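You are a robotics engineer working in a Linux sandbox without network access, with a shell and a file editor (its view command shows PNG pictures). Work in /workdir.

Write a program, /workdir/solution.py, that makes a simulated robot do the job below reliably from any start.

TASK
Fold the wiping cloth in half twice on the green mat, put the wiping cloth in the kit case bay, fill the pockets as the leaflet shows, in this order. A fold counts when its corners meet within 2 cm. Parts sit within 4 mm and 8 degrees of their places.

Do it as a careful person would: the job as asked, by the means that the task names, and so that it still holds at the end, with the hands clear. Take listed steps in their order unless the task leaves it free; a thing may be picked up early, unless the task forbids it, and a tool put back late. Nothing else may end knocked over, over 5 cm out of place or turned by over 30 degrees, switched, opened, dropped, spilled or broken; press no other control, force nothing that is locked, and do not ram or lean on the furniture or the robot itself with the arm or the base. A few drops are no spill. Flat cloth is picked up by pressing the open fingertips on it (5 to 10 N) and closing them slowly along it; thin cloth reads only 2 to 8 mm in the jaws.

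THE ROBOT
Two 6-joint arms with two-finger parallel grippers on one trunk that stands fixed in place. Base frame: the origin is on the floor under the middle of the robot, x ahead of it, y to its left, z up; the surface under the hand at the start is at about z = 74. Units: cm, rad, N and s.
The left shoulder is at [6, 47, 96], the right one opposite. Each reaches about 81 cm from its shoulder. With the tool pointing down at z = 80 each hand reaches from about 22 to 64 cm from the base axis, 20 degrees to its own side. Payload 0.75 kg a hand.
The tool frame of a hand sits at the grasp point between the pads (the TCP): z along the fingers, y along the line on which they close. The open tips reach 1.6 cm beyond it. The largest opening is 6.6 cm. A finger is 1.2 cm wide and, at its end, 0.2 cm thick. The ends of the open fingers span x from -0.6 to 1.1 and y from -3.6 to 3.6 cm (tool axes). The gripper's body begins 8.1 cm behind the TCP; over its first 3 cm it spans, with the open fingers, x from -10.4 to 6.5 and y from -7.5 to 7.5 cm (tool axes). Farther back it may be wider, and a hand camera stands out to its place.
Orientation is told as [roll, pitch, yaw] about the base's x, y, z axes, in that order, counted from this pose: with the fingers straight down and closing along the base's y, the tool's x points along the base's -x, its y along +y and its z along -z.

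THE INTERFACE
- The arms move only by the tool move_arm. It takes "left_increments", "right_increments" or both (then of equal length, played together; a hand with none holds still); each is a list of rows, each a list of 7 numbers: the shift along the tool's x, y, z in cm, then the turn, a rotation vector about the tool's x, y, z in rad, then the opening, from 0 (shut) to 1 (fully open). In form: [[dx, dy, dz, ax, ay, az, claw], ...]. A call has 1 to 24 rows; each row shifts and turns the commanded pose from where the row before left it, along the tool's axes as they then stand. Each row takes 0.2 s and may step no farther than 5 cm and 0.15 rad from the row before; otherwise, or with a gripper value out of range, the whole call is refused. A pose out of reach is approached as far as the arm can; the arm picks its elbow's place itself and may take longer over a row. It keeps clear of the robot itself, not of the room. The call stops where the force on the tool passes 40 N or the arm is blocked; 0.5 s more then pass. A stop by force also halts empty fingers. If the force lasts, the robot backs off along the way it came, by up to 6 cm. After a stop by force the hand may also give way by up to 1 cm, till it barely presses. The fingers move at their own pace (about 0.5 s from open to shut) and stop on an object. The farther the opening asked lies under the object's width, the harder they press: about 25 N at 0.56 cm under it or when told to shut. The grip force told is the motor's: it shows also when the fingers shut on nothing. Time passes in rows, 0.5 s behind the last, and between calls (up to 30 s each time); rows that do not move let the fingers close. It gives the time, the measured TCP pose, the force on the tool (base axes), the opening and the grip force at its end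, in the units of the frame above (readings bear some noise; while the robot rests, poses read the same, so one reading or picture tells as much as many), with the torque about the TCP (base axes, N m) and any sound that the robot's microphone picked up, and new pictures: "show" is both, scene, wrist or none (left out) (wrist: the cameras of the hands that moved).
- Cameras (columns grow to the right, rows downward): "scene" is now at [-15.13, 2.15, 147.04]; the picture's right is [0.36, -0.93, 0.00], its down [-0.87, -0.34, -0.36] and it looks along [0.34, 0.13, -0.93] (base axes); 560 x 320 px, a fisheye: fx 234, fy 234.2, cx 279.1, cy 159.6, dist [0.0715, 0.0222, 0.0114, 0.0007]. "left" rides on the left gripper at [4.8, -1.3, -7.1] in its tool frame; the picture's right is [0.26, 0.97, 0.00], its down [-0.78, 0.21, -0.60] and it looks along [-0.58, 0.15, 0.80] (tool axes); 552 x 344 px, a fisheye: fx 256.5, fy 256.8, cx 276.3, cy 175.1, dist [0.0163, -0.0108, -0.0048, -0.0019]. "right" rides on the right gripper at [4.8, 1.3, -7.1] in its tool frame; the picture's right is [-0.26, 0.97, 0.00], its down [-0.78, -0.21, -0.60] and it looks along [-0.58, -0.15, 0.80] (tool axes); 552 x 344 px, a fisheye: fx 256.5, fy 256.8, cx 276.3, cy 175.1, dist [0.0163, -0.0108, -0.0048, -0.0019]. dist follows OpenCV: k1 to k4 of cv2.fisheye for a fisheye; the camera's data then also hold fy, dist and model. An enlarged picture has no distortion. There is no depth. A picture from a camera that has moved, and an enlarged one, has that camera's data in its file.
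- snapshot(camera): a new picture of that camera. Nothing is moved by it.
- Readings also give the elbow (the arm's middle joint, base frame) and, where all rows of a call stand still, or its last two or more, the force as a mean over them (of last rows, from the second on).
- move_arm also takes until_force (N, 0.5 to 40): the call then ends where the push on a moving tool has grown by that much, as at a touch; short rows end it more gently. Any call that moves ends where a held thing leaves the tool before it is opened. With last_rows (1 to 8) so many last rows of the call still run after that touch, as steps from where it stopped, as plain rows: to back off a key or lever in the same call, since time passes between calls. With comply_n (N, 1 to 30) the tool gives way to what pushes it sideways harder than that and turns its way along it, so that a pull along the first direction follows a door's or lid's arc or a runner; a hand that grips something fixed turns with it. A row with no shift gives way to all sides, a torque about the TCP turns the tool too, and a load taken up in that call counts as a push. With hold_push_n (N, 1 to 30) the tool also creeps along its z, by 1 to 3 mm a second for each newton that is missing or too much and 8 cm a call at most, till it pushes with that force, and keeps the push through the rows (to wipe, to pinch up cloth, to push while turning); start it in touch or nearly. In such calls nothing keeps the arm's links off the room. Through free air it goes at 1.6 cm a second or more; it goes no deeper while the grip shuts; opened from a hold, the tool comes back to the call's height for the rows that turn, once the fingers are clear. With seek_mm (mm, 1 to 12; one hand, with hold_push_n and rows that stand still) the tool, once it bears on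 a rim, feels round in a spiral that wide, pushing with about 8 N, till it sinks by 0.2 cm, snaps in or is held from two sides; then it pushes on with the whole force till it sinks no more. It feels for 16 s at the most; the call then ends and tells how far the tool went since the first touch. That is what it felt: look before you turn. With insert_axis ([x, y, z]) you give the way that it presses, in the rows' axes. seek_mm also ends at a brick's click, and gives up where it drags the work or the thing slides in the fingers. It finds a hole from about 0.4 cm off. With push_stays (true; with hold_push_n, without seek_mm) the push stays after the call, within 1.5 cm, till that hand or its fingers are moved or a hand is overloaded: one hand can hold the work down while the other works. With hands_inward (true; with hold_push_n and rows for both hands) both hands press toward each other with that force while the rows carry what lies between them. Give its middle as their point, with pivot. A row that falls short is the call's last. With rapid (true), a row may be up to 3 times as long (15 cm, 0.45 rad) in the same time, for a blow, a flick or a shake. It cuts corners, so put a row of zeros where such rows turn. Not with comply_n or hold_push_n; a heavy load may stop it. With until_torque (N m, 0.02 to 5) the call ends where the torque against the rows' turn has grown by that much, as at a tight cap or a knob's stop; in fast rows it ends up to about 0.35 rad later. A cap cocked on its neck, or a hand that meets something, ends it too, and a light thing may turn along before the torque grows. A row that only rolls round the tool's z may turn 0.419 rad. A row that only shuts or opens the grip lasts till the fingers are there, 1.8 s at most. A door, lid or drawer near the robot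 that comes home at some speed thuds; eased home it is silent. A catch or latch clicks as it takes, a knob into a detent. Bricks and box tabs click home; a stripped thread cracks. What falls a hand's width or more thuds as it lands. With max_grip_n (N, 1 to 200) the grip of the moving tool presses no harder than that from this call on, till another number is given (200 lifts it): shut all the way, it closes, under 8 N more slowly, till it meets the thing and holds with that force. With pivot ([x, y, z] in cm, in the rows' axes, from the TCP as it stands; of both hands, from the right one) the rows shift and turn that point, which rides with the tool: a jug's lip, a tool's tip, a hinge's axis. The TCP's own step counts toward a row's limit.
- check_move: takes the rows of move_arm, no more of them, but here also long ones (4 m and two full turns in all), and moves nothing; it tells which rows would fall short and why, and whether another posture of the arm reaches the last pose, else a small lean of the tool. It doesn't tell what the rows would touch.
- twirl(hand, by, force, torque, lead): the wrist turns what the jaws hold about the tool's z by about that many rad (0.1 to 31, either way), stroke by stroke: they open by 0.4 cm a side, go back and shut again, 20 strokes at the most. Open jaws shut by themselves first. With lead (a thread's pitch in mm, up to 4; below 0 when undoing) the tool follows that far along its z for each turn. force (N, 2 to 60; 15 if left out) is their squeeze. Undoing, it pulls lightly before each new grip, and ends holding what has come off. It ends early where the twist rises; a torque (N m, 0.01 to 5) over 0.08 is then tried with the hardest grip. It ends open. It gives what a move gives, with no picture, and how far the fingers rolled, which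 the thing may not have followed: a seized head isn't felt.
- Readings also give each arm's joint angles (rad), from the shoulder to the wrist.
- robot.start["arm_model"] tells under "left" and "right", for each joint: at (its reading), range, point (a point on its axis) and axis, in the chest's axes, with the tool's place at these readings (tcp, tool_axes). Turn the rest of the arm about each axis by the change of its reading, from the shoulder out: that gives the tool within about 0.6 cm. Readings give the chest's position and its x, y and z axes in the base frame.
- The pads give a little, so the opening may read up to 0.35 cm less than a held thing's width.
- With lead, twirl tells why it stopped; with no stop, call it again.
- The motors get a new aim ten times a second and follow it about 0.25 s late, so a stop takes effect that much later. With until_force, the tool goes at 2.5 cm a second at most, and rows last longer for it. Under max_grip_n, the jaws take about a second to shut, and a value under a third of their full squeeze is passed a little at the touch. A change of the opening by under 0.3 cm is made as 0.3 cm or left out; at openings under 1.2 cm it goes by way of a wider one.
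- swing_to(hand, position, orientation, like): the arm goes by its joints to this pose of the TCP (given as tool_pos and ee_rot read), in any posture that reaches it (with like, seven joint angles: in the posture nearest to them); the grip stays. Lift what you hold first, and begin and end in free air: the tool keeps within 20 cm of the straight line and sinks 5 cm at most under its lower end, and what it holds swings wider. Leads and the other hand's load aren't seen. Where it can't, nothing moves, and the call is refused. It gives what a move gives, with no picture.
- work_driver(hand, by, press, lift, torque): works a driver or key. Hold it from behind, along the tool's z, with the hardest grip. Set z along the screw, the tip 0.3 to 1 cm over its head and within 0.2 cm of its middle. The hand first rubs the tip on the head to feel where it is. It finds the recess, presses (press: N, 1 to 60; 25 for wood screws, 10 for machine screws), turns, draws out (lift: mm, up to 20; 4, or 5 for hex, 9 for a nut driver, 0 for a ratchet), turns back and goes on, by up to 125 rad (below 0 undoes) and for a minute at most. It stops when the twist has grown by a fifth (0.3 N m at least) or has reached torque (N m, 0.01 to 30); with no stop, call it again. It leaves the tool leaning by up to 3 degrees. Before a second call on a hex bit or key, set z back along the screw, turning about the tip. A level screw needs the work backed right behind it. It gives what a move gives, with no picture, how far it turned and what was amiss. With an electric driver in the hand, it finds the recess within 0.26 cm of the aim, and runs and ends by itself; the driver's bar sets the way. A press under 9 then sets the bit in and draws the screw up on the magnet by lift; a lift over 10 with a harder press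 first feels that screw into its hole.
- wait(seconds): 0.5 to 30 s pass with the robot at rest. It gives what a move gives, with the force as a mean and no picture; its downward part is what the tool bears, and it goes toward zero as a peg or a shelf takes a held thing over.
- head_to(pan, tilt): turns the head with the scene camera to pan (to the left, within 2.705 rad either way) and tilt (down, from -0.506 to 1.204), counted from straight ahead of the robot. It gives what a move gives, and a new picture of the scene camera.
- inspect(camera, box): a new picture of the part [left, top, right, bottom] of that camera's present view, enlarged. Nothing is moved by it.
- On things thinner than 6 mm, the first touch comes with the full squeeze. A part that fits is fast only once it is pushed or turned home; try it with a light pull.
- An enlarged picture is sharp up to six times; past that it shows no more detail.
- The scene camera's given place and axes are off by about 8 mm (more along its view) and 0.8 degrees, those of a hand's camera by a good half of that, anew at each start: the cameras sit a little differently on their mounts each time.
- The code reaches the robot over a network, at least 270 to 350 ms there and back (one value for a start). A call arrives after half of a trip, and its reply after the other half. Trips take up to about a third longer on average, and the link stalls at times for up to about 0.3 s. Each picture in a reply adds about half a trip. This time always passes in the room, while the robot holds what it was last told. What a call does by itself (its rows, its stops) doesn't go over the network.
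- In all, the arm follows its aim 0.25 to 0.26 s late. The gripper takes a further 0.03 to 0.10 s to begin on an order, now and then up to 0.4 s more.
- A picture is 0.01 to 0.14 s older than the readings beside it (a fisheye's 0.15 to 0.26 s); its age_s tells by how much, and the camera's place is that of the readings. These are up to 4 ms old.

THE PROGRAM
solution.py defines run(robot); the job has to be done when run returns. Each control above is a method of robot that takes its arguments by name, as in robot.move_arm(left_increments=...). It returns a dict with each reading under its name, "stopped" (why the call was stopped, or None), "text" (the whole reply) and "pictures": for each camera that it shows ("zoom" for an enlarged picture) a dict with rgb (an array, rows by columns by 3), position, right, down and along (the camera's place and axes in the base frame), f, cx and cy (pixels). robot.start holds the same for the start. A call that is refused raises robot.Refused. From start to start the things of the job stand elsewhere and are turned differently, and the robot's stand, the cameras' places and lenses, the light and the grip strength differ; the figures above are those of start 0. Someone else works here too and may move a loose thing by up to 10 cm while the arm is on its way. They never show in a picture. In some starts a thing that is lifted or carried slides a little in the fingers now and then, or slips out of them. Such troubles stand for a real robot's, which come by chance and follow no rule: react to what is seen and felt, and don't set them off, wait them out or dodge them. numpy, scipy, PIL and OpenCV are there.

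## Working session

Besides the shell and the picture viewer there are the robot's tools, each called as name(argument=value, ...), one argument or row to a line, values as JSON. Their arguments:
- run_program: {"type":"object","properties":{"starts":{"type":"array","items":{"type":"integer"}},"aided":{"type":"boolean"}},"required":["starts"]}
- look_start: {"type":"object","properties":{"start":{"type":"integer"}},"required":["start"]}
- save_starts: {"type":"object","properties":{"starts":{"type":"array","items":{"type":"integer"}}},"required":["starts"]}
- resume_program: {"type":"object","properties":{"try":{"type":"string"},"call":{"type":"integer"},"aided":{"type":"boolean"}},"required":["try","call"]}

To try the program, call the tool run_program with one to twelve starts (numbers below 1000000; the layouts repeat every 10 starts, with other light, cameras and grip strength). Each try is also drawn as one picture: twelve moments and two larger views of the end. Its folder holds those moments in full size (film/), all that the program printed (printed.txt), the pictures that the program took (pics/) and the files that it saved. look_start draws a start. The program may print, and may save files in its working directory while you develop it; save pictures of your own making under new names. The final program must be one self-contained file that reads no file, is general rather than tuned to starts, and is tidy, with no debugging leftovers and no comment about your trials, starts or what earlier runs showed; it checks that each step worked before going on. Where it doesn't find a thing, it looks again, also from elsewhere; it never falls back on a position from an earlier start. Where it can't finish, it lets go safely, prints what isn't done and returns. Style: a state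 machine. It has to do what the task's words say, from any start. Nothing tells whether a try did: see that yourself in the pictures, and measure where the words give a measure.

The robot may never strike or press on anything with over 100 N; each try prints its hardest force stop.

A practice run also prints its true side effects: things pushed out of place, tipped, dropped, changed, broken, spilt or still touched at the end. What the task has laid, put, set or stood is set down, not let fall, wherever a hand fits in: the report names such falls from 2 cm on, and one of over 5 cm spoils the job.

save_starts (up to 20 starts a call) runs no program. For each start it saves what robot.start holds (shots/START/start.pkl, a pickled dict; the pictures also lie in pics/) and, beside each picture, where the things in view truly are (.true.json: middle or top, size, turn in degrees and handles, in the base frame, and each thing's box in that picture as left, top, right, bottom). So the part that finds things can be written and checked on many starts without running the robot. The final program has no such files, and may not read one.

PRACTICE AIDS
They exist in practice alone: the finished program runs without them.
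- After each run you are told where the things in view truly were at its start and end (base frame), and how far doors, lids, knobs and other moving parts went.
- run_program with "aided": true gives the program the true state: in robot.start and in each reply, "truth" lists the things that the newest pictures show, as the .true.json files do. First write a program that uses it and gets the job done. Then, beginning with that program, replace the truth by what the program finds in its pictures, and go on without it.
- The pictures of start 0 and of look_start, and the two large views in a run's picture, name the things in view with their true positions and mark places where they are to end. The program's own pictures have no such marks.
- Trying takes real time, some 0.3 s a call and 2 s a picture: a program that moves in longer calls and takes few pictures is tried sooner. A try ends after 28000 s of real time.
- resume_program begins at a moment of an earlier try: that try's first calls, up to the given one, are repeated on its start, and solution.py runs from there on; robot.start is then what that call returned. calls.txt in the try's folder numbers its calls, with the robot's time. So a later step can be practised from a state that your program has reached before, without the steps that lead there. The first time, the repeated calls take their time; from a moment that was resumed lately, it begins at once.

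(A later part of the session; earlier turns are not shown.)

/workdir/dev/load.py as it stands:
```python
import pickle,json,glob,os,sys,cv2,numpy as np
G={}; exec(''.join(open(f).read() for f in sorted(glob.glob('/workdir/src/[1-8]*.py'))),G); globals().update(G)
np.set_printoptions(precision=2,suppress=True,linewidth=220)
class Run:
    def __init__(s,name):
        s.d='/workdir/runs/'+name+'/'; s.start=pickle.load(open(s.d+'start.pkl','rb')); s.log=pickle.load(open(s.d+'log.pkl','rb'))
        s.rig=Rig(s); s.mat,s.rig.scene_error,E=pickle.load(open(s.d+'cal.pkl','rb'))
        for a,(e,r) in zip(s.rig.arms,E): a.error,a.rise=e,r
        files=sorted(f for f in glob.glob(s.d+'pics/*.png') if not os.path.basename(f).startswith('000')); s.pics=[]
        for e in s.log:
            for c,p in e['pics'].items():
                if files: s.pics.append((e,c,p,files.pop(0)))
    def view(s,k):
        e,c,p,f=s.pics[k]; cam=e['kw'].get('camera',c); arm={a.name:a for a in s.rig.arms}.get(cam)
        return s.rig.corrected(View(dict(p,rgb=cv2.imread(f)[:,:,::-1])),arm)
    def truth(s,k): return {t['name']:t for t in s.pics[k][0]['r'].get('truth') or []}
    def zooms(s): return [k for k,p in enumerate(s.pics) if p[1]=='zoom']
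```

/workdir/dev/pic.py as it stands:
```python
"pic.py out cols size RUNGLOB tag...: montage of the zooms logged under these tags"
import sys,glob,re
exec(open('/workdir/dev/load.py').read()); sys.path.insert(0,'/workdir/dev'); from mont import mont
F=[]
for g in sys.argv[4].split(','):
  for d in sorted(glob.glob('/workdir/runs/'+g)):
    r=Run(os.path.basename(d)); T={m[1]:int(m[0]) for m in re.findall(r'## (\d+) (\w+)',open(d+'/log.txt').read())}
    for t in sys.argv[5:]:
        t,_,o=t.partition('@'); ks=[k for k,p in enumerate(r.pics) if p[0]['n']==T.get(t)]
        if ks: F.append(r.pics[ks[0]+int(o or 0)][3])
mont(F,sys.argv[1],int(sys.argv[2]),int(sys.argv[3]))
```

run_program(
  starts=[1,12,23,30,45,56,67,78,89,92,106,113],
  aided=true,
)

```text
start 1: the program ran to its end; ended at 191 s after 94 calls; force stops 0; side effects: none; picture: runs/038_start1/film.png
truly, at the start (base frame, cm): wiping cloth middle [48.6, -0.1, 74.1], its own corners [[30.6, 15.3, 74.1], [33.2, -16.9, 74.1], [65.5, -14.9, 74.1], [62.9, 17.3, 74.1]], 100% lying open; green mat top [48.5, 0.0, 74.0], turned -90.0 degrees; kit case bay top [41.4, -34.6, 74.4], turned -110.0 degrees; kit case middle [46.9, -36.6, 76.0], turned -110.0 degrees; air duster can middle [58.2, 45.7, 78.8], turned 67.0 degrees; swab tube middle [27.6, 26.1, 78.2], turned 11.0 degrees; solvent bottle middle [38.5, 38.1, 78.2], turned -166.0 degrees; grease stick middle [49.1, 36.4, 77.7], turned -159.0 degrees; wipes box middle [48.0, 29.0, 76.9], turned 17.0 degrees; ferrule cleaner middle [68.4, 27.1, 78.0], turned -70.0 degrees; eye loupe middle [55.3, 38.1, 76.5], turned -148.0 degrees; dust cap pot middle [63.0, 27.1, 76.5], turned -57.0 degrees
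truly, at the end (base frame, cm): wiping cloth middle [40.5, 8.7, 74.8], its own corners [[44.3, 0.9, 74.1], [44.6, 23.2, 74.1], [38.3, -3.5, 74.1], [51.7, -3.3, 74.1]], 45% lying open; green mat top [48.5, 0.0, 74.0], turned -90.0 degrees; kit case bay top [41.4, -34.6, 74.4], turned -110.0 degrees; kit case middle [46.9, -36.6, 76.0], turned -110.0 degrees; swab tube middle [27.6, 26.1, 78.2], turned 11.0 degrees; solvent bottle middle [38.5, 38.1, 78.2], turned -166.0 degrees; grease stick middle [49.1, 36.4, 77.7], turned -159.0 degrees; wipes box middle [48.0, 29.0, 76.9], turned 17.0 degrees; ferrule cleaner middle [68.4, 27.1, 78.0], turned -70.0 degrees; eye loupe middle [55.3, 38.1, 76.5], turned -148.0 degrees; dust cap pot middle [63.0, 27.1, 76.5], turned -57.0 degrees; black coax plug middle [42.7, -56.6, 74.7], turned 86.0 degrees; black coax jumper middle [34.1, -59.0, 74.3]; yellow coax plug middle [50.3, -56.6, 74.7], turned -93.0 degrees; black coax plug middle [42.7, -61.4, 74.7], turned 85.0 degrees; yellow coax plug middle [50.3, -61.4, 74.7], turned -91.0 degrees

start 12: the program ran to its end; ended at 197 s after 95 calls; force stops 0; side effects: none; picture: runs/038_start12/film.png
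truly, at the start (base frame, cm): wiping cloth middle [46.5, 2.5, 74.1], its own corners [[28.0, 17.2, 74.1], [31.8, -14.9, 74.1], [63.9, -11.6, 74.1], [60.1, 20.4, 74.1]], 100% lying open; green mat top [48.5, 0.0, 74.0], turned -90.0 degrees; kit case bay top [45.9, -32.7, 74.4], turned -87.0 degrees; kit case middle [51.8, -32.4, 76.0], turned -87.0 degrees; air duster can middle [33.8, 42.9, 78.8], turned 108.0 degrees; swab tube middle [44.9, 26.8, 78.2], turned 20.0 degrees; solvent bottle middle [50.8, 31.5, 78.2], turned 27.0 degrees; grease stick middle [67.6, 42.3, 77.7], turned 81.0 degrees; wipes box middle [47.7, 41.4, 76.9], turned -134.0 degrees; ferrule cleaner middle [68.7, 27.5, 78.0], turned 110.0 degrees; eye loupe middle [54.2, 44.1, 76.5], turned -32.0 degrees; dust cap pot middle [31.1, 31.9, 76.5], turned -146.0 degrees
truly, at the end (base frame, cm): wiping cloth middle [38.2, 7.4, 75.3], its own corners [[52.2, 8.0, 74.1], [47.9, 7.1, 74.1], [41.3, -3.7, 74.1], [42.1, -1.6, 75.4]], 31% lying open; green mat top [48.5, 0.0, 74.0], turned -90.0 degrees; kit case bay top [45.9, -32.7, 74.4], turned -87.0 degrees; kit case middle [51.8, -32.4, 76.0], turned -87.0 degrees; air duster can middle [33.8, 42.9, 78.8], turned 108.0 degrees; swab tube middle [44.9, 26.8, 78.2], turned 20.0 degrees; solvent bottle middle [50.8, 31.5, 78.2], turned 27.0 degrees; grease stick middle [67.6, 42.3, 77.7], turned 81.0 degrees; wipes box middle [47.7, 41.4, 76.9], turned -134.0 degrees; ferrule cleaner middle [68.7, 27.5, 78.0], turned 110.0 degrees; dust cap pot middle [31.1, 31.9, 76.5], turned -146.0 degrees; black coax plug middle [42.7, -56.6, 74.7], turned 86.0 degrees; black coax jumper middle [34.1, -59.0, 74.3]; yellow coax plug middle [50.3, -56.6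, 74.7], turned -93.0 degrees; black coax plug middle [42.7, -61.4, 74.7], turned 85.0 degrees; yellow coax plug middle [50.3, -61.4, 74.7], turned -91.0 degrees

start 23: the program ran to its end; ended at 160 s after 83 calls; force stops 0; side effects: none; picture: runs/038_start23/film.png
truly, at the start (base frame, cm): wiping cloth middle [39.8, 6.1, 74.1], its own corners [[24.3, 23.9, 74.1], [22.4, -8.4, 74.1], [54.5, -10.9, 74.1], [56.5, 21.3, 74.1]], 100% lying open; green mat top [43.5, 5.0, 74.0], turned -90.0 degrees; kit case bay top [40.2, -36.2, 74.4], turned -89.0 degrees; kit case middle [46.1, -36.2, 76.0], turned -89.0 degrees; air duster can middle [51.9, 37.9, 78.8], turned -20.0 degrees; swab tube middle [30.0, 34.2, 78.2], turned 108.0 degrees; solvent bottle middle [65.4, 30.3, 78.2], turned 106.0 degrees; grease stick middle [59.5, 32.1, 77.7], turned -95.0 degrees; wipes box middle [35.9, 50.6, 76.9], turned -119.0 degrees; ferrule cleaner middle [23.8, 36.1, 78.0], turned 35.0 degrees; eye loupe middle [42.4, 40.3, 76.5], turned 45.0 degrees; dust cap pot middle [68.0, 43.3, 76.5], turned 7.0 degrees
truly, at the end (base frame, cm): wiping cloth middle [39.8, 9.8, 75.0], its own corners [[48.3, 15.0, 74.3], [42.1, 12.4, 74.1], [43.5, -4.3, 74.2], [45.8, -3.2, 74.1]], 34% lying open; green mat top [43.5, 5.0, 74.0], turned -90.0 degrees; kit case bay top [40.2, -36.2, 74.4], turned -89.0 degrees; kit case middle [46.1, -36.2, 76.0], turned -89.0 degrees; air duster can middle [51.9, 37.9, 78.8], turned -20.0 degrees; swab tube middle [30.0, 34.2, 78.2], turned 108.0 degrees; solvent bottle middle [65.4, 30.3, 78.2], turned 106.0 degrees; grease stick middle [59.5, 32.1, 77.7], turned -95.0 degrees; wipes box middle [35.9, 50.6,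 76.9], turned -119.0 degrees; ferrule cleaner middle [23.8, 36.1, 78.0], turned 35.0 degrees; eye loupe middle [42.4, 40.3, 76.5], turned 45.0 degrees; dust cap pot middle [68.0, 43.3, 76.5], turned 7.0 degrees; black coax plug middle [37.7, -51.6, 74.7], turned 86.0 degrees; yellow coax plug middle [45.3, -51.6, 74.7], turned -93.0 degrees; black coax jumper middle [29.1, -54.0, 74.3]; black coax plug middle [37.7, -56.4, 74.7], turned 85.0 degrees

start 30: the program ran to its end; ended at 184 s after 94 calls; force stops 0; side effects: none; picture: runs/038_start30/film.png
truly, at the start (base frame, cm): wiping cloth middle [48.6, 9.9, 74.1], its own corners [[30.6, 25.3, 74.1], [33.3, -6.9, 74.1], [65.5, -4.9, 74.1], [62.9, 27.3, 74.1]], 100% lying open; green mat top [48.5, 10.0, 74.0], turned -90.0 degrees; kit case bay top [52.5, -25.8, 74.4], turned 86.0 degrees; kit case middle [46.6, -25.3, 76.0], turned 86.0 degrees; air duster can middle [72.6, 31.2, 78.8], turned -16.0 degrees; swab tube middle [32.3, 37.9, 78.2], turned -21.0 degrees; solvent bottle middle [58.7, 54.7, 78.2], turned -72.0 degrees; grease stick middle [49.1, 57.6, 77.7], turned 135.0 degrees; wipes box middle [37.7, 56.0, 76.9], turned -66.0 degrees; ferrule cleaner middle [59.5, 42.1, 78.0], turned 2.0 degrees; eye loupe middle [31.7, 58.3, 76.5], turned 137.0 degrees; dust cap pot middle [51.2, 33.6, 76.5], turned 147.0 degrees
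truly, at the end (base frame, cm): wiping cloth middle [37.0, 12.0, 74.8], its own corners [[46.7, 5.5, 74.1], [43.4, 4.5, 74.3], [43.1, 3.2, 74.2], [45.4, 5.7, 74.3]], 29% lying open; green mat top [48.5, 10.0, 74.0], turned -90.0 degrees; kit case bay top [52.5, -25.8, 74.4], turned 86.0 degrees; kit case middle [46.6, -25.3, 76.0], turned 86.0 degrees; air duster can middle [72.6, 31.2, 78.8], turned -16.0 degrees; swab tube middle [32.3, 37.9, 78.2], turned -21.0 degrees; solvent bottle middle [58.7, 54.7, 78.2], turned -72.0 degrees; grease stick middle [49.1, 57.6, 77.7], turned 135.0 degrees; wipes box middle [37.7, 56.0, 76.9], turned -66.0 degrees; ferrule cleaner middle [59.5, 42.1, 78.0], turned 2.0 degrees; eye loupe middle [31.7, 58.3, 76.5], turned 137.0 degrees; dust cap pot middle [51.2, 33.6, 76.5], turned 147.0 degrees; black coax plug middle [42.7, -46.6, 74.7], turned 86.0 degrees; black coax jumper middle [34.1, -49.0, 74.3]; black coax plug middle [42.7, -51.4, 74.7], turned 85.0 degrees; yellow coax plug middle [50.3, -46.6, 74.7], turned -93.0 degrees

start 45: the program ran to its end; ended at 193 s after 95 calls; force stops 0; side effects: none; picture: runs/038_start45/film.png
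truly, at the start (base frame, cm): wiping cloth middle [51.0, 3.8, 74.1], its own corners [[34.1, 20.3, 74.1], [34.7, -12.0, 74.1], [67.0, -12.1, 74.1], [66.5, 20.2, 74.1]], 100% lying open; green mat top [48.5, 0.0, 74.0], turned -90.0 degrees; kit case bay top [45.5, -30.7, 74.4], turned -175.0 degrees; kit case middle [46.0, -36.6, 76.0], turned -175.0 degrees; air duster can middle [63.5, 35.5, 78.8], turned 47.0 degrees; swab tube middle [46.2, 27.2, 78.2], turned -122.0 degrees; solvent bottle middle [68.9, 28.1, 78.2], turned 156.0 degrees; grease stick middle [70.5, 36.6, 77.7], turned -84.0 degrees; wipes box middle [50.7, 36.4, 76.9], turned 174.0 degrees; ferrule cleaner middle [32.8, 40.3, 78.0], turned -67.0 degrees; eye loupe middle [73.7, 21.3, 76.5], turned -116.0 degrees; dust cap pot middle [35.2, 29.7, 76.5], turned 148.0 degrees
truly, at the end (base frame, cm): wiping cloth middle [35.8, 5.4, 74.8], its own corners [[44.6, -2.0, 74.1], [43.0, -2.0, 74.2], [42.1, -4.1, 74.1], [42.9, -1.1, 74.6]], 28% lying open; green mat top [48.5, 0.0, 74.0], turned -90.0 degrees; kit case bay top [45.5, -30.7, 74.4], turned -175.0 degrees; kit case middle [46.0, -36.6, 76.0], turned -175.0 degrees; air duster can middle [63.5, 35.5, 78.8], turned 47.0 degrees; swab tube middle [46.2, 27.2, 78.2], turned -122.0 degrees; solvent bottle middle [68.9, 28.1, 78.2], turned 156.0 degrees; grease stick middle [70.5, 36.6, 77.7], turned -84.0 degrees; wipes box middle [50.7, 36.4, 76.9], turned 174.0 degrees; ferrule cleaner middle [32.8, 40.3, 78.0], turned -67.0 degrees; eye loupe middle [73.7, 21.3, 76.5], turned -116.0 degrees; dust cap pot middle [35.2, 29.7, 76.5], turned 148.0 degrees; black coax plug middle [42.7, -56.6, 74.7], turned 86.0 degrees; black coax jumper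 middle [34.1, -59.0, 74.3]; yellow coax plug middle [50.3, -56.6, 74.7], turned -93.0 degrees; black coax plug middle [42.7, -61.4, 74.7], turned 85.0 degrees

start 56: the program ran to its end; ended at 133 s after 70 calls; force stops 0; side effects: kit cloth is still touched; picture: runs/038_start56/film.png
truly, at the start (base frame, cm): wiping cloth middle [43.2, 8.7, 74.1], its own corners [[24.7, 23.4, 74.1], [28.5, -8.7, 74.1], [60.6, -5.4, 74.1], [56.8, 26.6, 74.1]], 100% lying open; green mat top [43.5, 5.0, 74.0], turned -90.0 degrees; kit case bay top [38.0, -32.7, 74.4], turned -91.0 degrees; kit case middle [43.9, -32.8, 76.0], turned -91.0 degrees; air duster can middle [29.5, 54.3, 78.8], turned -9.0 degrees; swab tube middle [46.1, 38.1, 78.2], turned -157.0 degrees; solvent bottle middle [63.3, 42.7, 78.2], turned -18.0 degrees; grease stick middle [50.5, 29.3, 77.7], turned -138.0 degrees; wipes box middle [54.1, 36.0, 76.9], turned -44.0 degrees; ferrule cleaner middle [27.6, 43.0, 78.0], turned -79.0 degrees; eye loupe middle [36.3, 33.0, 76.5], turned 168.0 degrees; dust cap pot middle [27.9, 32.9, 76.5], turned 120.0 degrees; leaflet middle [72.6, -17.7, 87.3], turned -90.0 degrees
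truly, at the end (base frame, cm): wiping cloth middle [40.4, 9.8, 75.4], its own corners [[55.0, 5.0, 74.1], [28.6, 2.8, 74.1], [28.1, 2.4, 74.3], [54.3, 5.0, 74.3]], 39% lying open; green mat top [43.5, 5.0, 74.0], turned -90.0 degrees; kit case bay top [38.0, -32.7, 74.4], turned -91.0 degrees; kit case middle [43.9, -32.8, 76.0], turned -91.0 degrees; air duster can middle [29.5, 54.3, 78.8], turned -9.0 degrees; swab tube middle [46.1, 38.1, 78.2], turned -157.0 degrees; solvent bottle middle [63.3, 42.7, 78.2], turned -18.0 degrees; grease stick middle [50.5, 29.3, 77.7], turned -138.0 degrees; wipes box middle [54.1, 36.0, 76.9], turned -44.0 degrees; ferrule cleaner middle [27.6, 43.0, 78.0], turned -79.0 degrees; eye loupe middle [36.3, 33.0, 76.5], turned 168.0 degrees; dust cap pot middle [27.9, 32.9, 76.5], turned 120.0 degrees; leaflet middle [72.6, -17.7, 87.3], turned -90.0 degrees

start 67: the program ran to its end; ended at 192 s after 94 calls; force stops 0; side effects: none; picture: runs/038_start67/film.png
truly, at the start (base frame, cm): wiping cloth middle [43.6, 4.9, 74.1], its own corners [[25.6, 20.3, 74.1], [28.3, -11.9, 74.1], [60.5, -9.9, 74.1], [57.9, 22.3, 74.1]], 100% lying open; green mat top [43.5, 5.0, 74.0], turned -90.0 degrees; kit case bay top [32.6, -28.9, 74.4], turned -83.0 degrees; kit case middle [38.4, -28.1, 76.0], turned -83.0 degrees; air duster can middle [67.7, 31.7, 78.8], turned 178.0 degrees; swab tube middle [55.0, 39.2, 78.2], turned 94.0 degrees; solvent bottle middle [62.0, 41.6, 78.2], turned -97.0 degrees; grease stick middle [45.6, 43.5, 77.7], turned -135.0 degrees; wipes box middle [23.9, 32.2, 76.9], turned 119.0 degrees; ferrule cleaner middle [22.7, 38.9, 78.0], turned 66.0 degrees; eye loupe middle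 [36.2, 40.8, 76.5], turned 111.0 degrees; dust cap pot middle [40.4, 29.4, 76.5], turned 153.0 degrees
truly, at the end (base frame, cm): wiping cloth middle [36.8, 9.4, 74.7], its own corners [[46.1, 2.5, 74.1], [41.0, -0.5, 74.2], [37.9, -2.9, 74.2], [43.7, 2.2, 74.2]], 31% lying open; green mat top [43.5, 5.0, 74.0], turned -90.0 degrees; kit case bay top [32.6, -28.9, 74.4], turned -83.0 degrees; kit case middle [38.4, -28.1, 76.0], turned -83.0 degrees; air duster can middle [67.7, 31.7, 78.8], turned 178.0 degrees; swab tube middle [55.0, 39.2, 78.2], turned 94.0 degrees; solvent bottle middle [62.0, 41.6, 78.2], turned -97.0 degrees; grease stick middle [45.6, 43.5, 77.7], turned -135.0 degrees; wipes box middle [23.9, 32.2, 76.9], turned 119.0 degrees; ferrule cleaner middle [22.7, 38.9, 78.0], turned 66.0 degrees; eye loupe middle [36.2, 40.8, 76.5], turned 111.0 degrees; dust cap pot middle [40.4, 29.4, 76.5], turned 153.0 degrees; black coax plug middle [37.7, -51.6, 74.7], turned 86.0 degrees; black coax jumper middle [29.1, -54.0, 74.3]; yellow coax plug middle [45.3, -51.6, 74.7], turned -93.0 degrees; black coax plug middle [37.7, -56.4, 74.7], turned 85.0 degrees

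start 78: the program ran to its end; ended at 187 s after 95 calls; force stops 0; side effects: none; picture: runs/038_start78/film.png
truly, at the start (base frame, cm): wiping cloth middle [48.6, -0.1, 74.1], its own corners [[30.6, 15.3, 74.1], [33.2, -16.9, 74.1], [65.5, -14.9, 74.1], [62.9, 17.3, 74.1]], 100% lying open; green mat top [48.5, 0.0, 74.0], turned -90.0 degrees; kit case bay top [41.8, -32.9, 74.4], turned -96.0 degrees; kit case middle [47.6, -33.5, 76.0], turned -96.0 degrees; air duster can middle [44.8, 29.6, 78.8], turned 157.0 degrees; swab tube middle [57.2, 37.9, 78.2], turned 38.0 degrees; solvent bottle middle [71.9, 23.8, 78.2], turned -29.0 degrees; grease stick middle [65.0, 27.0, 77.7], turned -102.0 degrees; wipes box middle [45.1, 46.9, 76.9], turned 16.0 degrees; ferrule cleaner middle [29.2, 33.0, 78.0], turned -178.0 degrees; eye loupe middle [36.5, 38.9, 76.5], turned -155.0 degrees; dust cap pot middle [30.0, 27.2, 76.5], turned 41.0 degrees
truly, at the end (base frame, cm): wiping cloth middle [38.3, 7.2, 74.6], its own corners [[50.0, 3.7, 74.1], [45.4, -0.5, 74.1], [43.5, -3.5, 74.2], [46.8, 2.2, 74.1]], 32% lying open; green mat top [48.5, 0.0, 74.0], turned -90.0 degrees; kit case bay top [41.8, -32.9, 74.4], turned -96.0 degrees; kit case middle [47.6, -33.5, 76.0], turned -96.0 degrees; air duster can middle [44.8, 29.6, 78.8], turned 157.0 degrees; swab tube middle [57.2, 37.9, 78.2], turned 38.0 degrees; solvent bottle middle [71.9, 23.8, 78.2], turned -29.0 degrees; grease stick middle [65.0, 27.0, 77.7], turned -102.0 degrees; wipes box middle [45.1, 46.9, 76.9], turned 16.0 degrees; ferrule cleaner middle [29.2, 33.0, 78.0], turned -178.0 degrees; eye loupe middle [36.5, 38.9, 76.5], turned -155.0 degrees; dust cap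 pot middle [30.0, 27.2, 76.5], turned 41.0 degrees; black coax plug middle [42.7, -56.6, 74.7], turned 86.0 degrees; black coax jumper middle [34.1, -59.0, 74.3]; yellow coax plug middle [50.3, -56.6, 74.7], turned -93.0 degrees; black coax plug middle [42.7, -61.4, 74.7], turned 85.0 degrees

start 89: the program ran to its end; ended at 158 s after 83 calls; force stops 0; side effects: none; picture: runs/038_start89/film.png
truly, at the start (base frame, cm): wiping cloth middle [44.6, -0.9, 74.1], its own corners [[30.2, 17.8, 74.1], [26.3, -14.3, 74.1], [58.3, -18.8, 74.1], [62.2, 13.3, 74.1]], 100% lying open; green mat top [48.5, 0.0, 74.0], turned -90.0 degrees; kit case bay top [42.6, -38.0, 74.4], turned -76.0 degrees; kit case middle [48.4, -36.5, 76.0], turned -76.0 degrees; air duster can middle [40.0, 27.9, 78.8], turned 179.0 degrees; swab tube middle [34.0, 39.7, 78.2], turned -139.0 degrees; solvent bottle middle [31.2, 33.3, 78.2], turned 16.0 degrees; grease stick middle [50.8, 37.9, 77.7], turned -91.0 degrees; wipes box middle [58.6, 46.1, 76.9], turned -178.0 degrees; ferrule cleaner middle [54.2, 30.2, 78.0], turned -49.0 degrees; eye loupe middle [75.5, 21.2, 76.5], turned -29.0 degrees; dust cap pot middle [40.5, 35.8, 76.5], turned -48.0 degrees
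truly, at the end (base frame, cm): wiping cloth middle [35.3, 9.2, 74.9], its own corners [[44.7, 9.1, 74.8], [42.8, 10.8, 74.1], [36.4, -3.3, 74.3], [41.5, -0.7, 74.1]], 30% lying open; green mat top [48.5, 0.0, 74.0], turned -90.0 degrees; kit case bay top [42.6, -38.0, 74.4], turned -76.0 degrees; kit case middle [48.4, -36.5, 76.0], turned -76.0 degrees; air duster can middle [40.0, 27.9, 78.8], turned 179.0 degrees; swab tube middle [34.0, 39.7, 78.2], turned -139.0 degrees; solvent bottle middle [31.2, 33.3, 78.2], turned 16.0 degrees; grease stick middle [50.8, 37.9, 77.7], turned -91.0 degrees; wipes box middle [58.6, 46.1, 76.9], turned -178.0 degrees; ferrule cleaner middle [54.2, 30.2, 78.0], turned -49.0 degrees; eye loupe middle [75.5, 21.2, 76.5], turned -29.0 degrees; dust cap pot middle [40.5, 35.8, 76.5], turned -48.0 degrees; black coax plug middle [42.7, -56.6, 74.7], turned 86.0 degrees; black coax jumper middle [34.1, -59.0, 74.3]; yellow coax plug middle [50.3, -56.6, 74.7], turned -93.0 degrees; black coax plug middle [42.7, -61.4, 74.7], turned 85.0 degrees

start 92: the program ran to its end; ended at 193 s after 94 calls; force stops 0; side effects: none; picture: runs/038_start92/film.png
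truly, at the start (base frame, cm): wiping cloth middle [46.5, 2.5, 74.1], its own corners [[28.0, 17.2, 74.1], [31.8, -14.9, 74.1], [63.9, -11.7, 74.1], [60.1, 20.4, 74.1]], 100% lying open; green mat top [48.5, 0.0, 74.0], turned -90.0 degrees; kit case bay top [45.9, -32.8, 74.4], turned -87.0 degrees; kit case middle [51.8, -32.4, 76.0], turned -87.0 degrees; air duster can middle [33.8, 42.9, 78.8], turned 108.0 degrees; swab tube middle [44.9, 26.8, 78.2], turned 20.0 degrees; solvent bottle middle [50.8, 31.5, 78.2], turned 27.0 degrees; grease stick middle [67.7, 42.3, 77.7], turned 81.0 degrees; wipes box middle [47.7, 41.3, 76.9], turned -134.0 degrees; ferrule cleaner middle [68.7, 27.5, 78.0], turned 110.0 degrees; eye loupe middle [54.2, 44.1, 76.5], turned -32.0 degrees; dust cap pot middle [31.2, 31.9, 76.5], turned -146.0 degrees
truly, at the end (base frame, cm): wiping cloth middle [36.6, 4.7, 74.8], its own corners [[45.3, -3.1, 74.1], [41.8, -2.6, 74.1], [39.9, -5.9, 74.1], [45.3, -1.7, 74.3]], 29% lying open; green mat top [48.5, 0.0, 74.0], turned -90.0 degrees; kit case bay top [45.9, -32.8, 74.4], turned -87.0 degrees; kit case middle [51.8, -32.4, 76.0], turned -87.0 degrees; air duster can middle [33.8, 42.9, 78.8], turned 108.0 degrees; swab tube middle [44.9, 26.8, 78.2], turned 20.0 degrees; solvent bottle middle [50.8, 31.5, 78.2], turned 27.0 degrees; grease stick middle [67.7, 42.3, 77.7], turned 81.0 degrees; wipes box middle [47.7, 41.3, 76.9], turned -134.0 degrees; ferrule cleaner middle [68.7, 27.5, 78.0], turned 110.0 degrees; dust cap pot middle [31.2, 31.9, 76.5], turned -146.0 degrees; black coax plug middle [42.7, -56.6, 74.7], turned 86.0 degrees; black coax jumper middle [34.1, -59.0, 74.3]; yellow coax plug middle [50.3, -56.6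, 74.7], turned -93.0 degrees; black coax plug middle [42.7, -61.4, 74.7], turned 85.0 degrees; yellow coax plug middle [50.3, -61.4, 74.7], turned -91.0 degrees

start 106: the program ran to its end; ended at 188 s after 95 calls; force stops 0; side effects: none; picture: runs/038_start106/film.png
truly, at the start (base frame, cm): wiping cloth middle [43.2, 8.7, 74.1], its own corners [[24.7, 23.4, 74.1], [28.5, -8.7, 74.1], [60.6, -5.5, 74.1], [56.8, 26.6, 74.1]], 100% lying open; green mat top [43.5, 5.0, 74.0], turned -90.0 degrees; kit case bay top [38.0, -32.7, 74.4], turned -91.0 degrees; kit case middle [43.9, -32.9, 76.0], turned -91.0 degrees; air duster can middle [29.5, 54.3, 78.8], turned -9.0 degrees; swab tube middle [46.2, 38.1, 78.2], turned -157.0 degrees; solvent bottle middle [63.3, 42.7, 78.2], turned -18.0 degrees; grease stick middle [50.5, 29.3, 77.7], turned -138.0 degrees; wipes box middle [54.2, 36.0, 76.9], turned -44.0 degrees; ferrule cleaner middle [27.6, 42.9, 78.0], turned -79.0 degrees; eye loupe middle [36.3, 33.0, 76.5], turned 168.0 degrees; dust cap pot middle [27.9, 32.9, 76.5], turned 120.0 degrees
truly, at the end (base frame, cm): wiping cloth middle [40.2, 6.6, 75.2], its own corners [[50.5, -0.2, 74.1], [50.5, 4.4, 74.1], [46.7, 0.2, 74.1], [44.5, -3.1, 74.1]], 29% lying open; green mat top [43.5, 5.0, 74.0], turned -90.0 degrees; kit case bay top [38.0, -32.7, 74.4], turned -91.0 degrees; kit case middle [43.9, -32.9, 76.0], turned -91.0 degrees; air duster can middle [29.5, 54.3, 78.8], turned -9.0 degrees; swab tube middle [46.2, 38.1, 78.2], turned -157.0 degrees; solvent bottle middle [63.3, 42.7, 78.2], turned -18.0 degrees; grease stick middle [50.5, 29.3, 77.7], turned -138.0 degrees; wipes box middle [54.2, 36.0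, 76.9], turned -44.0 degrees; ferrule cleaner middle [27.6, 42.9, 78.0], turned -79.0 degrees; eye loupe middle [36.3, 33.0, 76.5], turned 168.0 degrees; dust cap pot middle [27.9, 32.9, 76.5], turned 120.0 degrees; black coax plug middle [37.7, -51.6, 74.7], turned 86.0 degrees; yellow coax plug middle [45.3, -51.6, 74.7], turned -93.0 degrees; black coax jumper middle [29.1, -54.0, 74.3]; black coax plug middle [37.7, -56.4, 74.7], turned 85.0 degrees

start 113: the program ran to its end; ended at 166 s after 83 calls; force stops 0; side effects: none; picture: runs/038_start113/film.png
truly, at the start (base frame, cm): wiping cloth middle [39.8, 6.1, 74.1], its own corners [[24.3, 23.9, 74.1], [22.4, -8.4, 74.1], [54.5, -10.9, 74.1], [56.5, 21.3, 74.1]], 100% lying open; green mat top [43.5, 5.0, 74.0], turned -90.0 degrees; kit case bay top [40.2, -36.2, 74.4], turned -89.0 degrees; kit case middle [46.1, -36.2, 76.0], turned -89.0 degrees; air duster can middle [51.9, 37.9, 78.8], turned -20.0 degrees; swab tube middle [30.0, 34.2, 78.2], turned 108.0 degrees; solvent bottle middle [65.4, 30.3, 78.2], turned 106.0 degrees; grease stick middle [59.5, 32.1, 77.7], turned -95.0 degrees; wipes box middle [35.9, 50.6, 76.9], turned -119.0 degrees; ferrule cleaner middle [23.8, 36.1, 78.0], turned 35.0 degrees; eye loupe middle [42.4, 40.3, 76.5], turned 45.0 degrees; dust cap pot middle [68.0, 43.3, 76.5], turned 7.0 degrees
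truly, at the end (base frame, cm): wiping cloth middle [36.6, 8.7, 74.8], its own corners [[50.6, 11.7, 74.1], [38.3, -1.9, 74.4], [37.4, -4.3, 75.7], [49.1, 7.7, 74.1]], 35% lying open; green mat top [43.5, 5.0, 74.0], turned -90.0 degrees; kit case bay top [40.2, -36.2, 74.4], turned -89.0 degrees; kit case middle [46.1, -36.2, 76.0], turned -89.0 degrees; air duster can middle [51.9, 37.9, 78.8], turned -20.0 degrees; swab tube middle [30.0, 34.2, 78.2], turned 108.0 degrees; solvent bottle middle [65.4, 30.3, 78.2], turned 106.0 degrees; grease stick middle [59.5, 32.1, 77.7], turned -95.0 degrees; wipes box middle [35.9, 50.6, 76.9], turned -119.0 degrees; ferrule cleaner middle [23.8, 36.1, 78.0], turned 35.0 degrees; eye loupe middle [42.4, 40.3, 76.5], turned 45.0 degrees; dust cap pot middle [68.0, 43.3, 76.5], turned 7.0 degrees; black coax plug middle [37.7, -51.6, 74.7], turned 86.0 degrees; yellow coax plug middle [45.3, -51.6, 74.7], turned -93.0 degrees; black coax jumper middle [29.1, -54.0, 74.3]; black coax plug middle [37.7, -56.4, 74.7], turned 85.0 degrees
```

```bash
cd /workdir; for d in $(ls -d runs/038_* | sort -t t -k3 -n); do echo "== $d"; grep -E "VAR|length|tip|LIFT r|## .*(ruck|spine|arch|shut|lift2|hang|laid2|out2)" $d/log.txt | grep -v LIFT | sed -E 's/ [01]\.[0-9]+ [0-9.]+ pairs.*//' | cut -c1-150; done
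```

```text
== runs/038_start1
VAR {'order': 'RL', 'inset': 7.5, 'drag': 3, 'lift': 3, 'op2': 4.4}
## 61 ruck [[57.7, -3.4, 74.1], [30.1, -3.8, 74.1], [29.3, -4.1, 74.1], [56.7, -3.5, 74.2]]
length 31.8 18.2 width 15.4 mouth [38.35 -3.53  0.  ] spot [36.43 10.57  0.  ]
## 67 arch [[57.7, -3.4, 74.1], [30.1, -3.8, 74.1], [29.3, -4.1, 74.1], [56.7, -3.5, 74.2]]
## 71 shut [[57.6, -3.5, 74.1], [30.5, -3.2, 74.1], [30.0, -3.7, 74.3], [56.7, -3.6, 74.2]]
tip [ 0.2  3.  75.3] mid [-5.2  3.   1.1] 0.18
## 81 lift2 [[57.6, -1.8, 74.1], [29.4, -0.3, 74.1], [31.5, -2.5, 74.1], [56.6, -1.9, 74.2]]
## 83 hang [[43.5, 1.8, 74.1], [52.4, 16.3, 77.4], [49.9, -3.0, 87.8], [52.2, -5.5, 74.9]]
## 86 laid2 [[44.5, 0.7, 74.1], [45.8, 22.7, 74.1], [39.1, -3.3, 75.2], [51.9, -4.0, 74.1]]
## 89 out2 [[44.5, 0.7, 74.1], [45.8, 22.7, 74.1], [38.7, -3.9, 74.1], [52.0, -3.9, 74.1]]
== runs/038_start12
VAR {'order': 'LR', 'inset': 7.5, 'drag': 3, 'lift': 3, 'op2': 5.2}
## 61 ruck [[58.7, -2.1, 74.1], [29.9, -2.8, 74.1], [29.2, -2.9, 74.2], [57.8, -2.2, 74.3]]
## 69 spine [[59.1, 0.2, 74.1], [29.6, -1.4, 74.1], [28.8, -1.4, 74.2], [57.7, 0.3, 74.3]]
length 32.0 29.9 width 15.5 mouth [43.9  -2.16  0.  ] spot [42.48 10.9   0.  ]
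## 75 arch [[59.1, 0.3, 74.1], [29.6, -1.4, 74.1], [28.8, -1.4, 74.2], [57.6, 0.3, 74.3]]
## 79 shut [[58.5, 0.0, 74.1], [29.5, -1.6, 74.1], [28.6, -1.6, 74.2], [56.9, -0.1, 74.3]]
tip [-0.1  3.1 75.1] mid [0.4 1.8 0.9] 0.49
## 82 lift2 [[57.4, 0.0, 74.1], [30.8, -0.9, 74.1], [29.5, -1.5, 74.1], [53.0, -2.3, 74.1]]
## 84 hang [[53.8, 7.4, 74.1], [48.4, 6.2, 75.5], [46.6, -5.1, 83.6], [50.3, -3.8, 83.7]]
## 87 laid2 [[53.1, 8.1, 74.1], [48.1, 6.5, 74.1], [42.2, -4.1, 74.1], [44.2, -1.9, 75.0]]
## 90 out2 [[53.1, 8.1, 74.1], [48.1, 6.5, 74.1], [41.1, -4.3, 74.1], [42.8, -2.5, 75.5]]
== runs/038_start23
VAR {'order': 'L', 'inset': 7.5, 'drag': 3, 'lift': 6.5, 'op2': 4.4}
## 57 spine [[59.9, 3.8, 74.1], [28.4, -0.5, 74.1], [27.8, -0.5, 74.2], [59.1, 3.4, 74.2]]
length 32.3 32.2 width 15.4 mouth [42.96 -0.61  0.  ] spot [41.97 12.13  0.  ]
## 63 arch [[59.9, 3.8, 74.1], [28.4, -0.3, 74.1], [27.8, -0.4, 74.2], [59.1, 3.4, 74.2]]
## 67 shut [[59.4, 3.5, 74.1], [28.6, -0.3, 74.1], [28.3, -0.5, 74.3], [58.5, 3.0, 74.2]]
tip [-0.3  3.1 75.4] mid [-1.1  1.1  1.2] 0.2
## 70 lift2 [[58.7, 3.2, 74.1], [29.9, 0.2, 74.1], [29.3, -0.5, 74.2], [56.2, 0.1, 74.1]]
## 72 hang [[50.3, 14.9, 74.1], [44.7, 13.2, 74.1], [48.1, -5.0, 83.9], [54.3, -4.3, 82.3]]
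## 75 laid2 [[48.7, 14.6, 74.3], [42.4, 12.2, 74.1], [43.2, -4.5, 74.2], [45.1, -3.9, 74.1]]
## 78 out2 [[48.7, 14.7, 74.3], [42.3, 12.2, 74.1], [43.7, -4.7, 74.2], [46.0, -3.7, 74.1]]
== runs/038_start30
VAR {'order': 'RL', 'inset': 4.5, 'drag': 3, 'lift': 3, 'op2': 5.2}
## 61 ruck [[57.1, 2.7, 74.1], [29.1, 4.2, 74.1], [28.3, 4.1, 74.1], [56.2, 2.6, 74.2]]
length 32.3 28.5 width 15.8 mouth [42.4   4.02  0.  ] spot [43.18 18.14  0.  ]
## 67 arch [[57.1, 2.7, 74.1], [29.1, 4.2, 74.1], [28.3, 4.1, 74.1], [56.2, 2.6, 74.2]]
## 71 shut [[56.8, 2.8, 74.1], [28.9, 4.4, 74.1], [28.0, 4.2, 74.1], [55.9, 2.7, 74.3]]
tip [ 0.1  3.4 75.2] mid [0.1 3.9 1.1] 0.34
## 81 lift2 [[55.0, 5.0, 74.1], [30.4, 5.2, 74.1], [29.4, 5.3, 74.1], [54.7, 5.8, 74.3]]
## 83 hang [[51.3, 3.9, 79.8], [48.2, 2.1, 83.7], [47.9, 1.4, 83.7], [51.3, 4.5, 80.5]]
## 86 laid2 [[47.3, 4.2, 74.1], [44.0, 3.6, 74.3], [43.6, 2.3, 74.1], [45.9, 4.4, 74.3]]
## 89 out2 [[46.5, 3.8, 74.1], [43.3, 3.3, 74.3], [42.8, 2.0, 74.2], [45.3, 4.2, 74.3]]
== runs/038_start45
VAR {'order': 'LR', 'inset': 4.5, 'drag': 3, 'lift': 3, 'op2': 4.4}
## 61 ruck [[56.5, -3.8, 74.1], [29.6, -2.9, 74.1], [28.7, -3.3, 74.1], [55.5, -4.0, 74.3]]
## 69 spine [[57.7, -0.1, 74.1], [29.3, -2.0, 74.1], [28.4, -2.4, 74.2], [56.3, 0.0, 74.3]]
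length 32.4 29.0 width 15.6 mouth [43.27 -1.14  0.  ] spot [43.36 11.91  0.  ]
## 75 arch [[57.8, -0.2, 74.1], [29.3, -2.0, 74.1], [28.3, -2.4, 74.2], [56.4, 0.0, 74.3]]
## 79 shut [[57.6, -0.5, 74.1], [29.1, -2.0, 74.1], [28.1, -2.3, 74.1], [56.2, -0.4, 74.3]]
tip [ 0.   3.3 75.2] mid [0.5 3.5 1. ] 0.35
## 82 lift2 [[54.5, -1.5, 74.1], [31.4, -2.7, 74.1], [30.4, -3.0, 74.1], [52.9, -1.2, 74.3]]
## 84 hang [[50.5, -5.5, 83.0], [46.9, -5.5, 83.7], [46.5, -6.7, 84.0], [51.9, -4.9, 84.7]]
## 87 laid2 [[44.9, -3.9, 74.1], [43.9, -3.3, 74.2], [43.6, -5.1, 74.1], [43.4, -2.8, 74.8]]
## 90 out2 [[44.5, -4.1, 74.1], [43.0, -3.6, 74.2], [41.9, -5.7, 74.1], [42.9, -2.9, 74.6]]
== runs/038_start56
VAR {'order': 'L', 'inset': 4.5, 'drag': 3, 'lift': 8, 'op2': 5.2}
## 57 spine [[57.1, 4.3, 74.1], [28.9, 0.7, 74.1], [28.3, 0.3, 74.2], [56.4, 4.3, 74.3]]
length 31.7 17.3 width 15.5 mouth [37.1  -0.27  0.  ] spot [42.26 12.13  0.  ]
## 63 arch [[57.1, 4.3, 74.1], [29.0, 0.9, 74.1], [28.4, 0.5, 74.2], [56.4, 4.3, 74.3]]
## 67 shut [[56.9, 4.4, 74.1], [28.6, 2.8, 74.1], [28.1, 2.4, 74.3], [56.2, 4.4, 74.3]]
tip [-0.4  3.1 75.1] mid [-5.7 -0.7  0.9] 0.0
## 70 lift2 [[55.0, 5.0, 74.1], [28.6, 2.8, 74.1], [28.1, 2.4, 74.3], [54.3, 5.0, 74.3]]
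== runs/038_start67
VAR {'order': 'RL', 'inset': 7.5, 'drag': 5, 'lift': 3, 'op2': 4.4}
## 61 ruck [[56.5, 0.2, 74.1], [29.3, 3.5, 74.1], [28.6, 2.3, 74.1], [55.4, 0.1, 74.2]]
length 32.3 27.8 width 15.9 mouth [42.2   1.92  0.  ] spot [44.1  16.25  0.  ]
## 67 arch [[56.5, 0.2, 74.1], [29.3, 3.5, 74.1], [28.6, 2.3, 74.1], [55.4, 0.1, 74.2]]
## 71 shut [[56.3, 0.2, 74.1], [29.4, 3.7, 74.1], [28.9, 2.6, 74.2], [55.2, 0.2, 74.2]]
tip [-0.   3.2 75.1] mid [-0.3  3.4  0.9] 0.23
## 81 lift2 [[56.3, 5.0, 74.1], [32.6, 1.7, 74.1], [32.2, 0.6, 74.2], [55.1, 4.8, 74.2]]
## 83 hang [[55.0, 4.1, 78.1], [49.0, -0.8, 85.9], [50.0, -2.1, 86.3], [54.7, 3.0, 80.9]]
## 86 laid2 [[47.1, 2.2, 74.1], [42.2, -0.4, 74.1], [39.3, -3.0, 74.2], [44.7, 1.8, 74.1]]
## 89 out2 [[46.0, 1.6, 74.1], [40.9, -0.8, 74.1], [37.8, -3.2, 74.2], [43.7, 1.4, 74.1]]
== runs/038_start78
VAR {'order': 'LR', 'inset': 7.5, 'drag': 5, 'lift': 4.5, 'op2': 5.2}
## 61 ruck [[57.6, -2.2, 74.1], [29.5, -3.6, 74.1], [28.6, -3.7, 74.1], [56.6, -2.5, 74.2]]
## 69 spine [[57.5, 1.9, 74.1], [29.5, -2.3, 74.1], [28.5, -2.4, 74.1], [56.5, 1.6, 74.2]]
length 31.8 28.8 width 15.6 mouth [43.32 -1.12  0.  ] spot [41.7 11.1  0. ]
## 75 arch [[57.4, 2.0, 74.1], [29.6, -2.3, 74.1], [28.6, -2.4, 74.1], [56.4, 1.7, 74.3]]
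## 79 shut [[57.2, 2.1, 74.1], [29.8, -2.4, 74.1], [29.1, -2.5, 74.3], [56.0, 1.8, 74.3]]
tip [-0.1  3.4 75.4] mid [0.2 2.5 1.2] 0.39
## 82 lift2 [[53.9, -0.8, 74.1], [30.4, -1.7, 74.1], [29.4, -1.8, 74.1], [51.8, -1.4, 74.1]]
## 84 hang [[52.6, -1.1, 77.0], [49.8, -5.1, 82.7], [48.7, -6.4, 84.3], [53.2, -3.3, 82.2]]
## 87 laid2 [[50.4, 2.2, 74.1], [45.6, -1.7, 74.1], [43.3, -4.6, 74.1], [47.0, 0.7, 74.1]]
## 90 out2 [[50.4, 2.3, 74.1], [45.6, -1.6, 74.1], [43.3, -4.5, 74.2], [47.0, 0.9, 74.1]]
== runs/038_start89
VAR {'order': 'L', 'inset': 7.5, 'drag': 5, 'lift': 6.5, 'op2': 4.4}
## 57 spine [[57.9, 4.6, 74.1], [27.1, 0.9, 74.1], [26.3, 0.7, 74.2], [57.7, 4.2, 74.2]]
length 31.8 30.9 width 15.6 mouth [42.38 -0.36  0.  ] spot [42.97 11.95  0.  ]
## 63 arch [[57.9, 4.7, 74.1], [27.1, 1.2, 74.1], [26.4, 1.0, 74.2], [57.6, 4.3, 74.2]]
## 67 shut [[57.8, 4.7, 74.1], [27.2, 1.4, 74.1], [26.5, 1.2, 74.2], [57.3, 4.1, 74.2]]
tip [-0.1  3.1 75.2] mid [ 0.1 -0.1  1.1] 0.86
## 70 lift2 [[55.7, 3.7, 74.1], [28.8, 0.7, 74.1], [28.4, -0.9, 74.1], [54.6, 1.5, 74.1]]
## 72 hang [[53.8, 7.5, 74.2], [48.5, 8.9, 74.1], [46.5, -4.5, 82.9], [54.6, -3.0, 81.4]]
## 75 laid2 [[47.9, 7.3, 74.9], [46.0, 9.1, 74.1], [39.1, -4.6, 74.4], [43.9, -2.8, 74.1]]
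## 78 out2 [[47.5, 6.3, 75.1], [45.5, 8.4, 74.1], [37.2, -4.7, 74.2], [42.7, -2.6, 74.1]]
== runs/038_start92
VAR {'order': 'RL', 'inset': 4.5, 'drag': 5, 'lift': 3, 'op2': 5.2}
## 61 ruck [[56.6, -4.1, 74.1], [29.8, -3.3, 74.1], [29.1, -3.6, 74.4], [55.7, -4.1, 74.3]]
length 32.0 27.2 width 15.4 mouth [42.52 -2.31  0.  ] spot [42.72 11.72  0.  ]
## 67 arch [[56.6, -4.1, 74.1], [29.8, -3.3, 74.1], [29.1, -3.6, 74.4], [55.7, -4.1, 74.3]]
## 71 shut [[56.7, -4.1, 74.1], [29.8, -3.3, 74.1], [29.0, -3.6, 74.3], [55.8, -4.1, 74.3]]
tip [-0.   3.2 75.1] mid [-0.3  4.7  0.9] 0.37
## 81 lift2 [[55.8, -2.1, 74.1], [31.0, -2.0, 74.1], [30.6, -2.1, 74.3], [54.8, -1.4, 74.3]]
## 83 hang [[54.1, -4.1, 80.7], [49.0, -5.5, 84.4], [48.6, -5.9, 83.9], [54.3, -3.2, 81.3]]
## 86 laid2 [[45.7, -4.6, 74.1], [42.3, -3.4, 74.1], [40.4, -6.4, 74.1], [45.4, -3.9, 74.3]]
## 89 out2 [[45.3, -4.7, 74.1], [41.6, -3.7, 74.1], [39.4, -6.6, 74.1], [45.1, -4.0, 74.3]]
== runs/038_start106
VAR {'order': 'LR', 'inset': 4.5, 'drag': 5, 'lift': 4.5, 'op2': 4.4}
## 61 ruck [[56.9, -2.0, 74.1], [30.4, -3.0, 74.1], [29.9, -3.5, 74.2], [56.1, -2.1, 74.2]]
## 69 spine [[59.3, 3.0, 74.1], [29.9, -3.0, 74.1], [29.4, -3.5, 74.2], [58.4, 3.1, 74.3]]
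length 31.8 30.4 width 15.6 mouth [44.17 -0.66  0.  ] spot [41.9  12.18  0.  ]
## 75 arch [[59.3, 3.0, 74.1], [29.9, -3.0, 74.1], [29.4, -3.5, 74.2], [58.4, 3.1, 74.3]]
## 79 shut [[59.2, 3.0, 74.1], [30.9, -3.1, 74.1], [30.6, -3.6, 74.3], [58.1, 2.8, 74.3]]
tip [-0.3  3.3 75.3] mid [-0.8  2.9  1.1] 0.9
## 82 lift2 [[55.7, -0.5, 74.1], [30.7, -2.0, 74.1], [30.4, -2.5, 74.3], [54.2, -1.0, 74.2]]
## 84 hang [[53.5, -4.0, 81.0], [53.6, -0.2, 79.1], [51.1, -3.4, 83.3], [53.6, -3.8, 82.8]]
## 87 laid2 [[50.6, -0.2, 74.1], [50.6, 4.3, 74.1], [47.0, 0.1, 74.1], [44.7, -3.1, 74.1]]
## 90 out2 [[50.4, -0.1, 74.1], [50.4, 4.5, 74.1], [46.7, 0.3, 74.1], [44.4, -2.9, 74.1]]
== runs/038_start113
VAR {'order': 'L', 'inset': 4.5, 'drag': 5, 'lift': 8, 'op2': 5.2}
## 57 spine [[57.2, 6.5, 74.1], [28.0, 1.9, 74.1], [27.1, 1.6, 74.2], [56.8, 6.2, 74.2]]
length 32.1 19.4 width 15.6 mouth [36.33  1.34  0.  ] spot [41.74 12.35  0.  ]
## 63 arch [[57.2, 6.5, 74.1], [28.0, 2.3, 74.1], [27.1, 2.1, 74.2], [56.8, 6.2, 74.2]]
## 67 shut [[57.2, 6.5, 74.1], [28.1, 4.8, 74.1], [27.2, 4.2, 74.1], [56.8, 6.2, 74.2]]
tip [-0.1  3.3 75.4] mid [-6.1 -0.8  1.3] 0.2
## 70 lift2 [[55.2, 7.8, 74.1], [33.3, 0.4, 74.4], [33.5, -0.7, 74.1], [54.7, 7.5, 74.2]]
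## 72 hang [[54.0, 7.1, 74.2], [47.8, -2.5, 92.2], [46.9, -2.8, 91.5], [55.4, 4.0, 77.0]]
## 75 laid2 [[52.9, 9.7, 74.1], [39.2, -2.6, 74.7], [39.0, -2.2, 76.7], [51.1, 5.9, 74.1]]
## 78 out2 [[52.7, 9.5, 74.1], [38.7, -2.9, 74.4], [37.6, -5.2, 75.7], [50.8, 5.6, 74.1]]
```

```bash
cd /workdir; python3 dev/pic.py view/a.png 7 266 '038_start1,038_start12,038_start30,038_start45,038_start67,038_start78,038_start92' ruck arch@1 shut lift2 hang laid2 fold2
```

```text
(no output)
```

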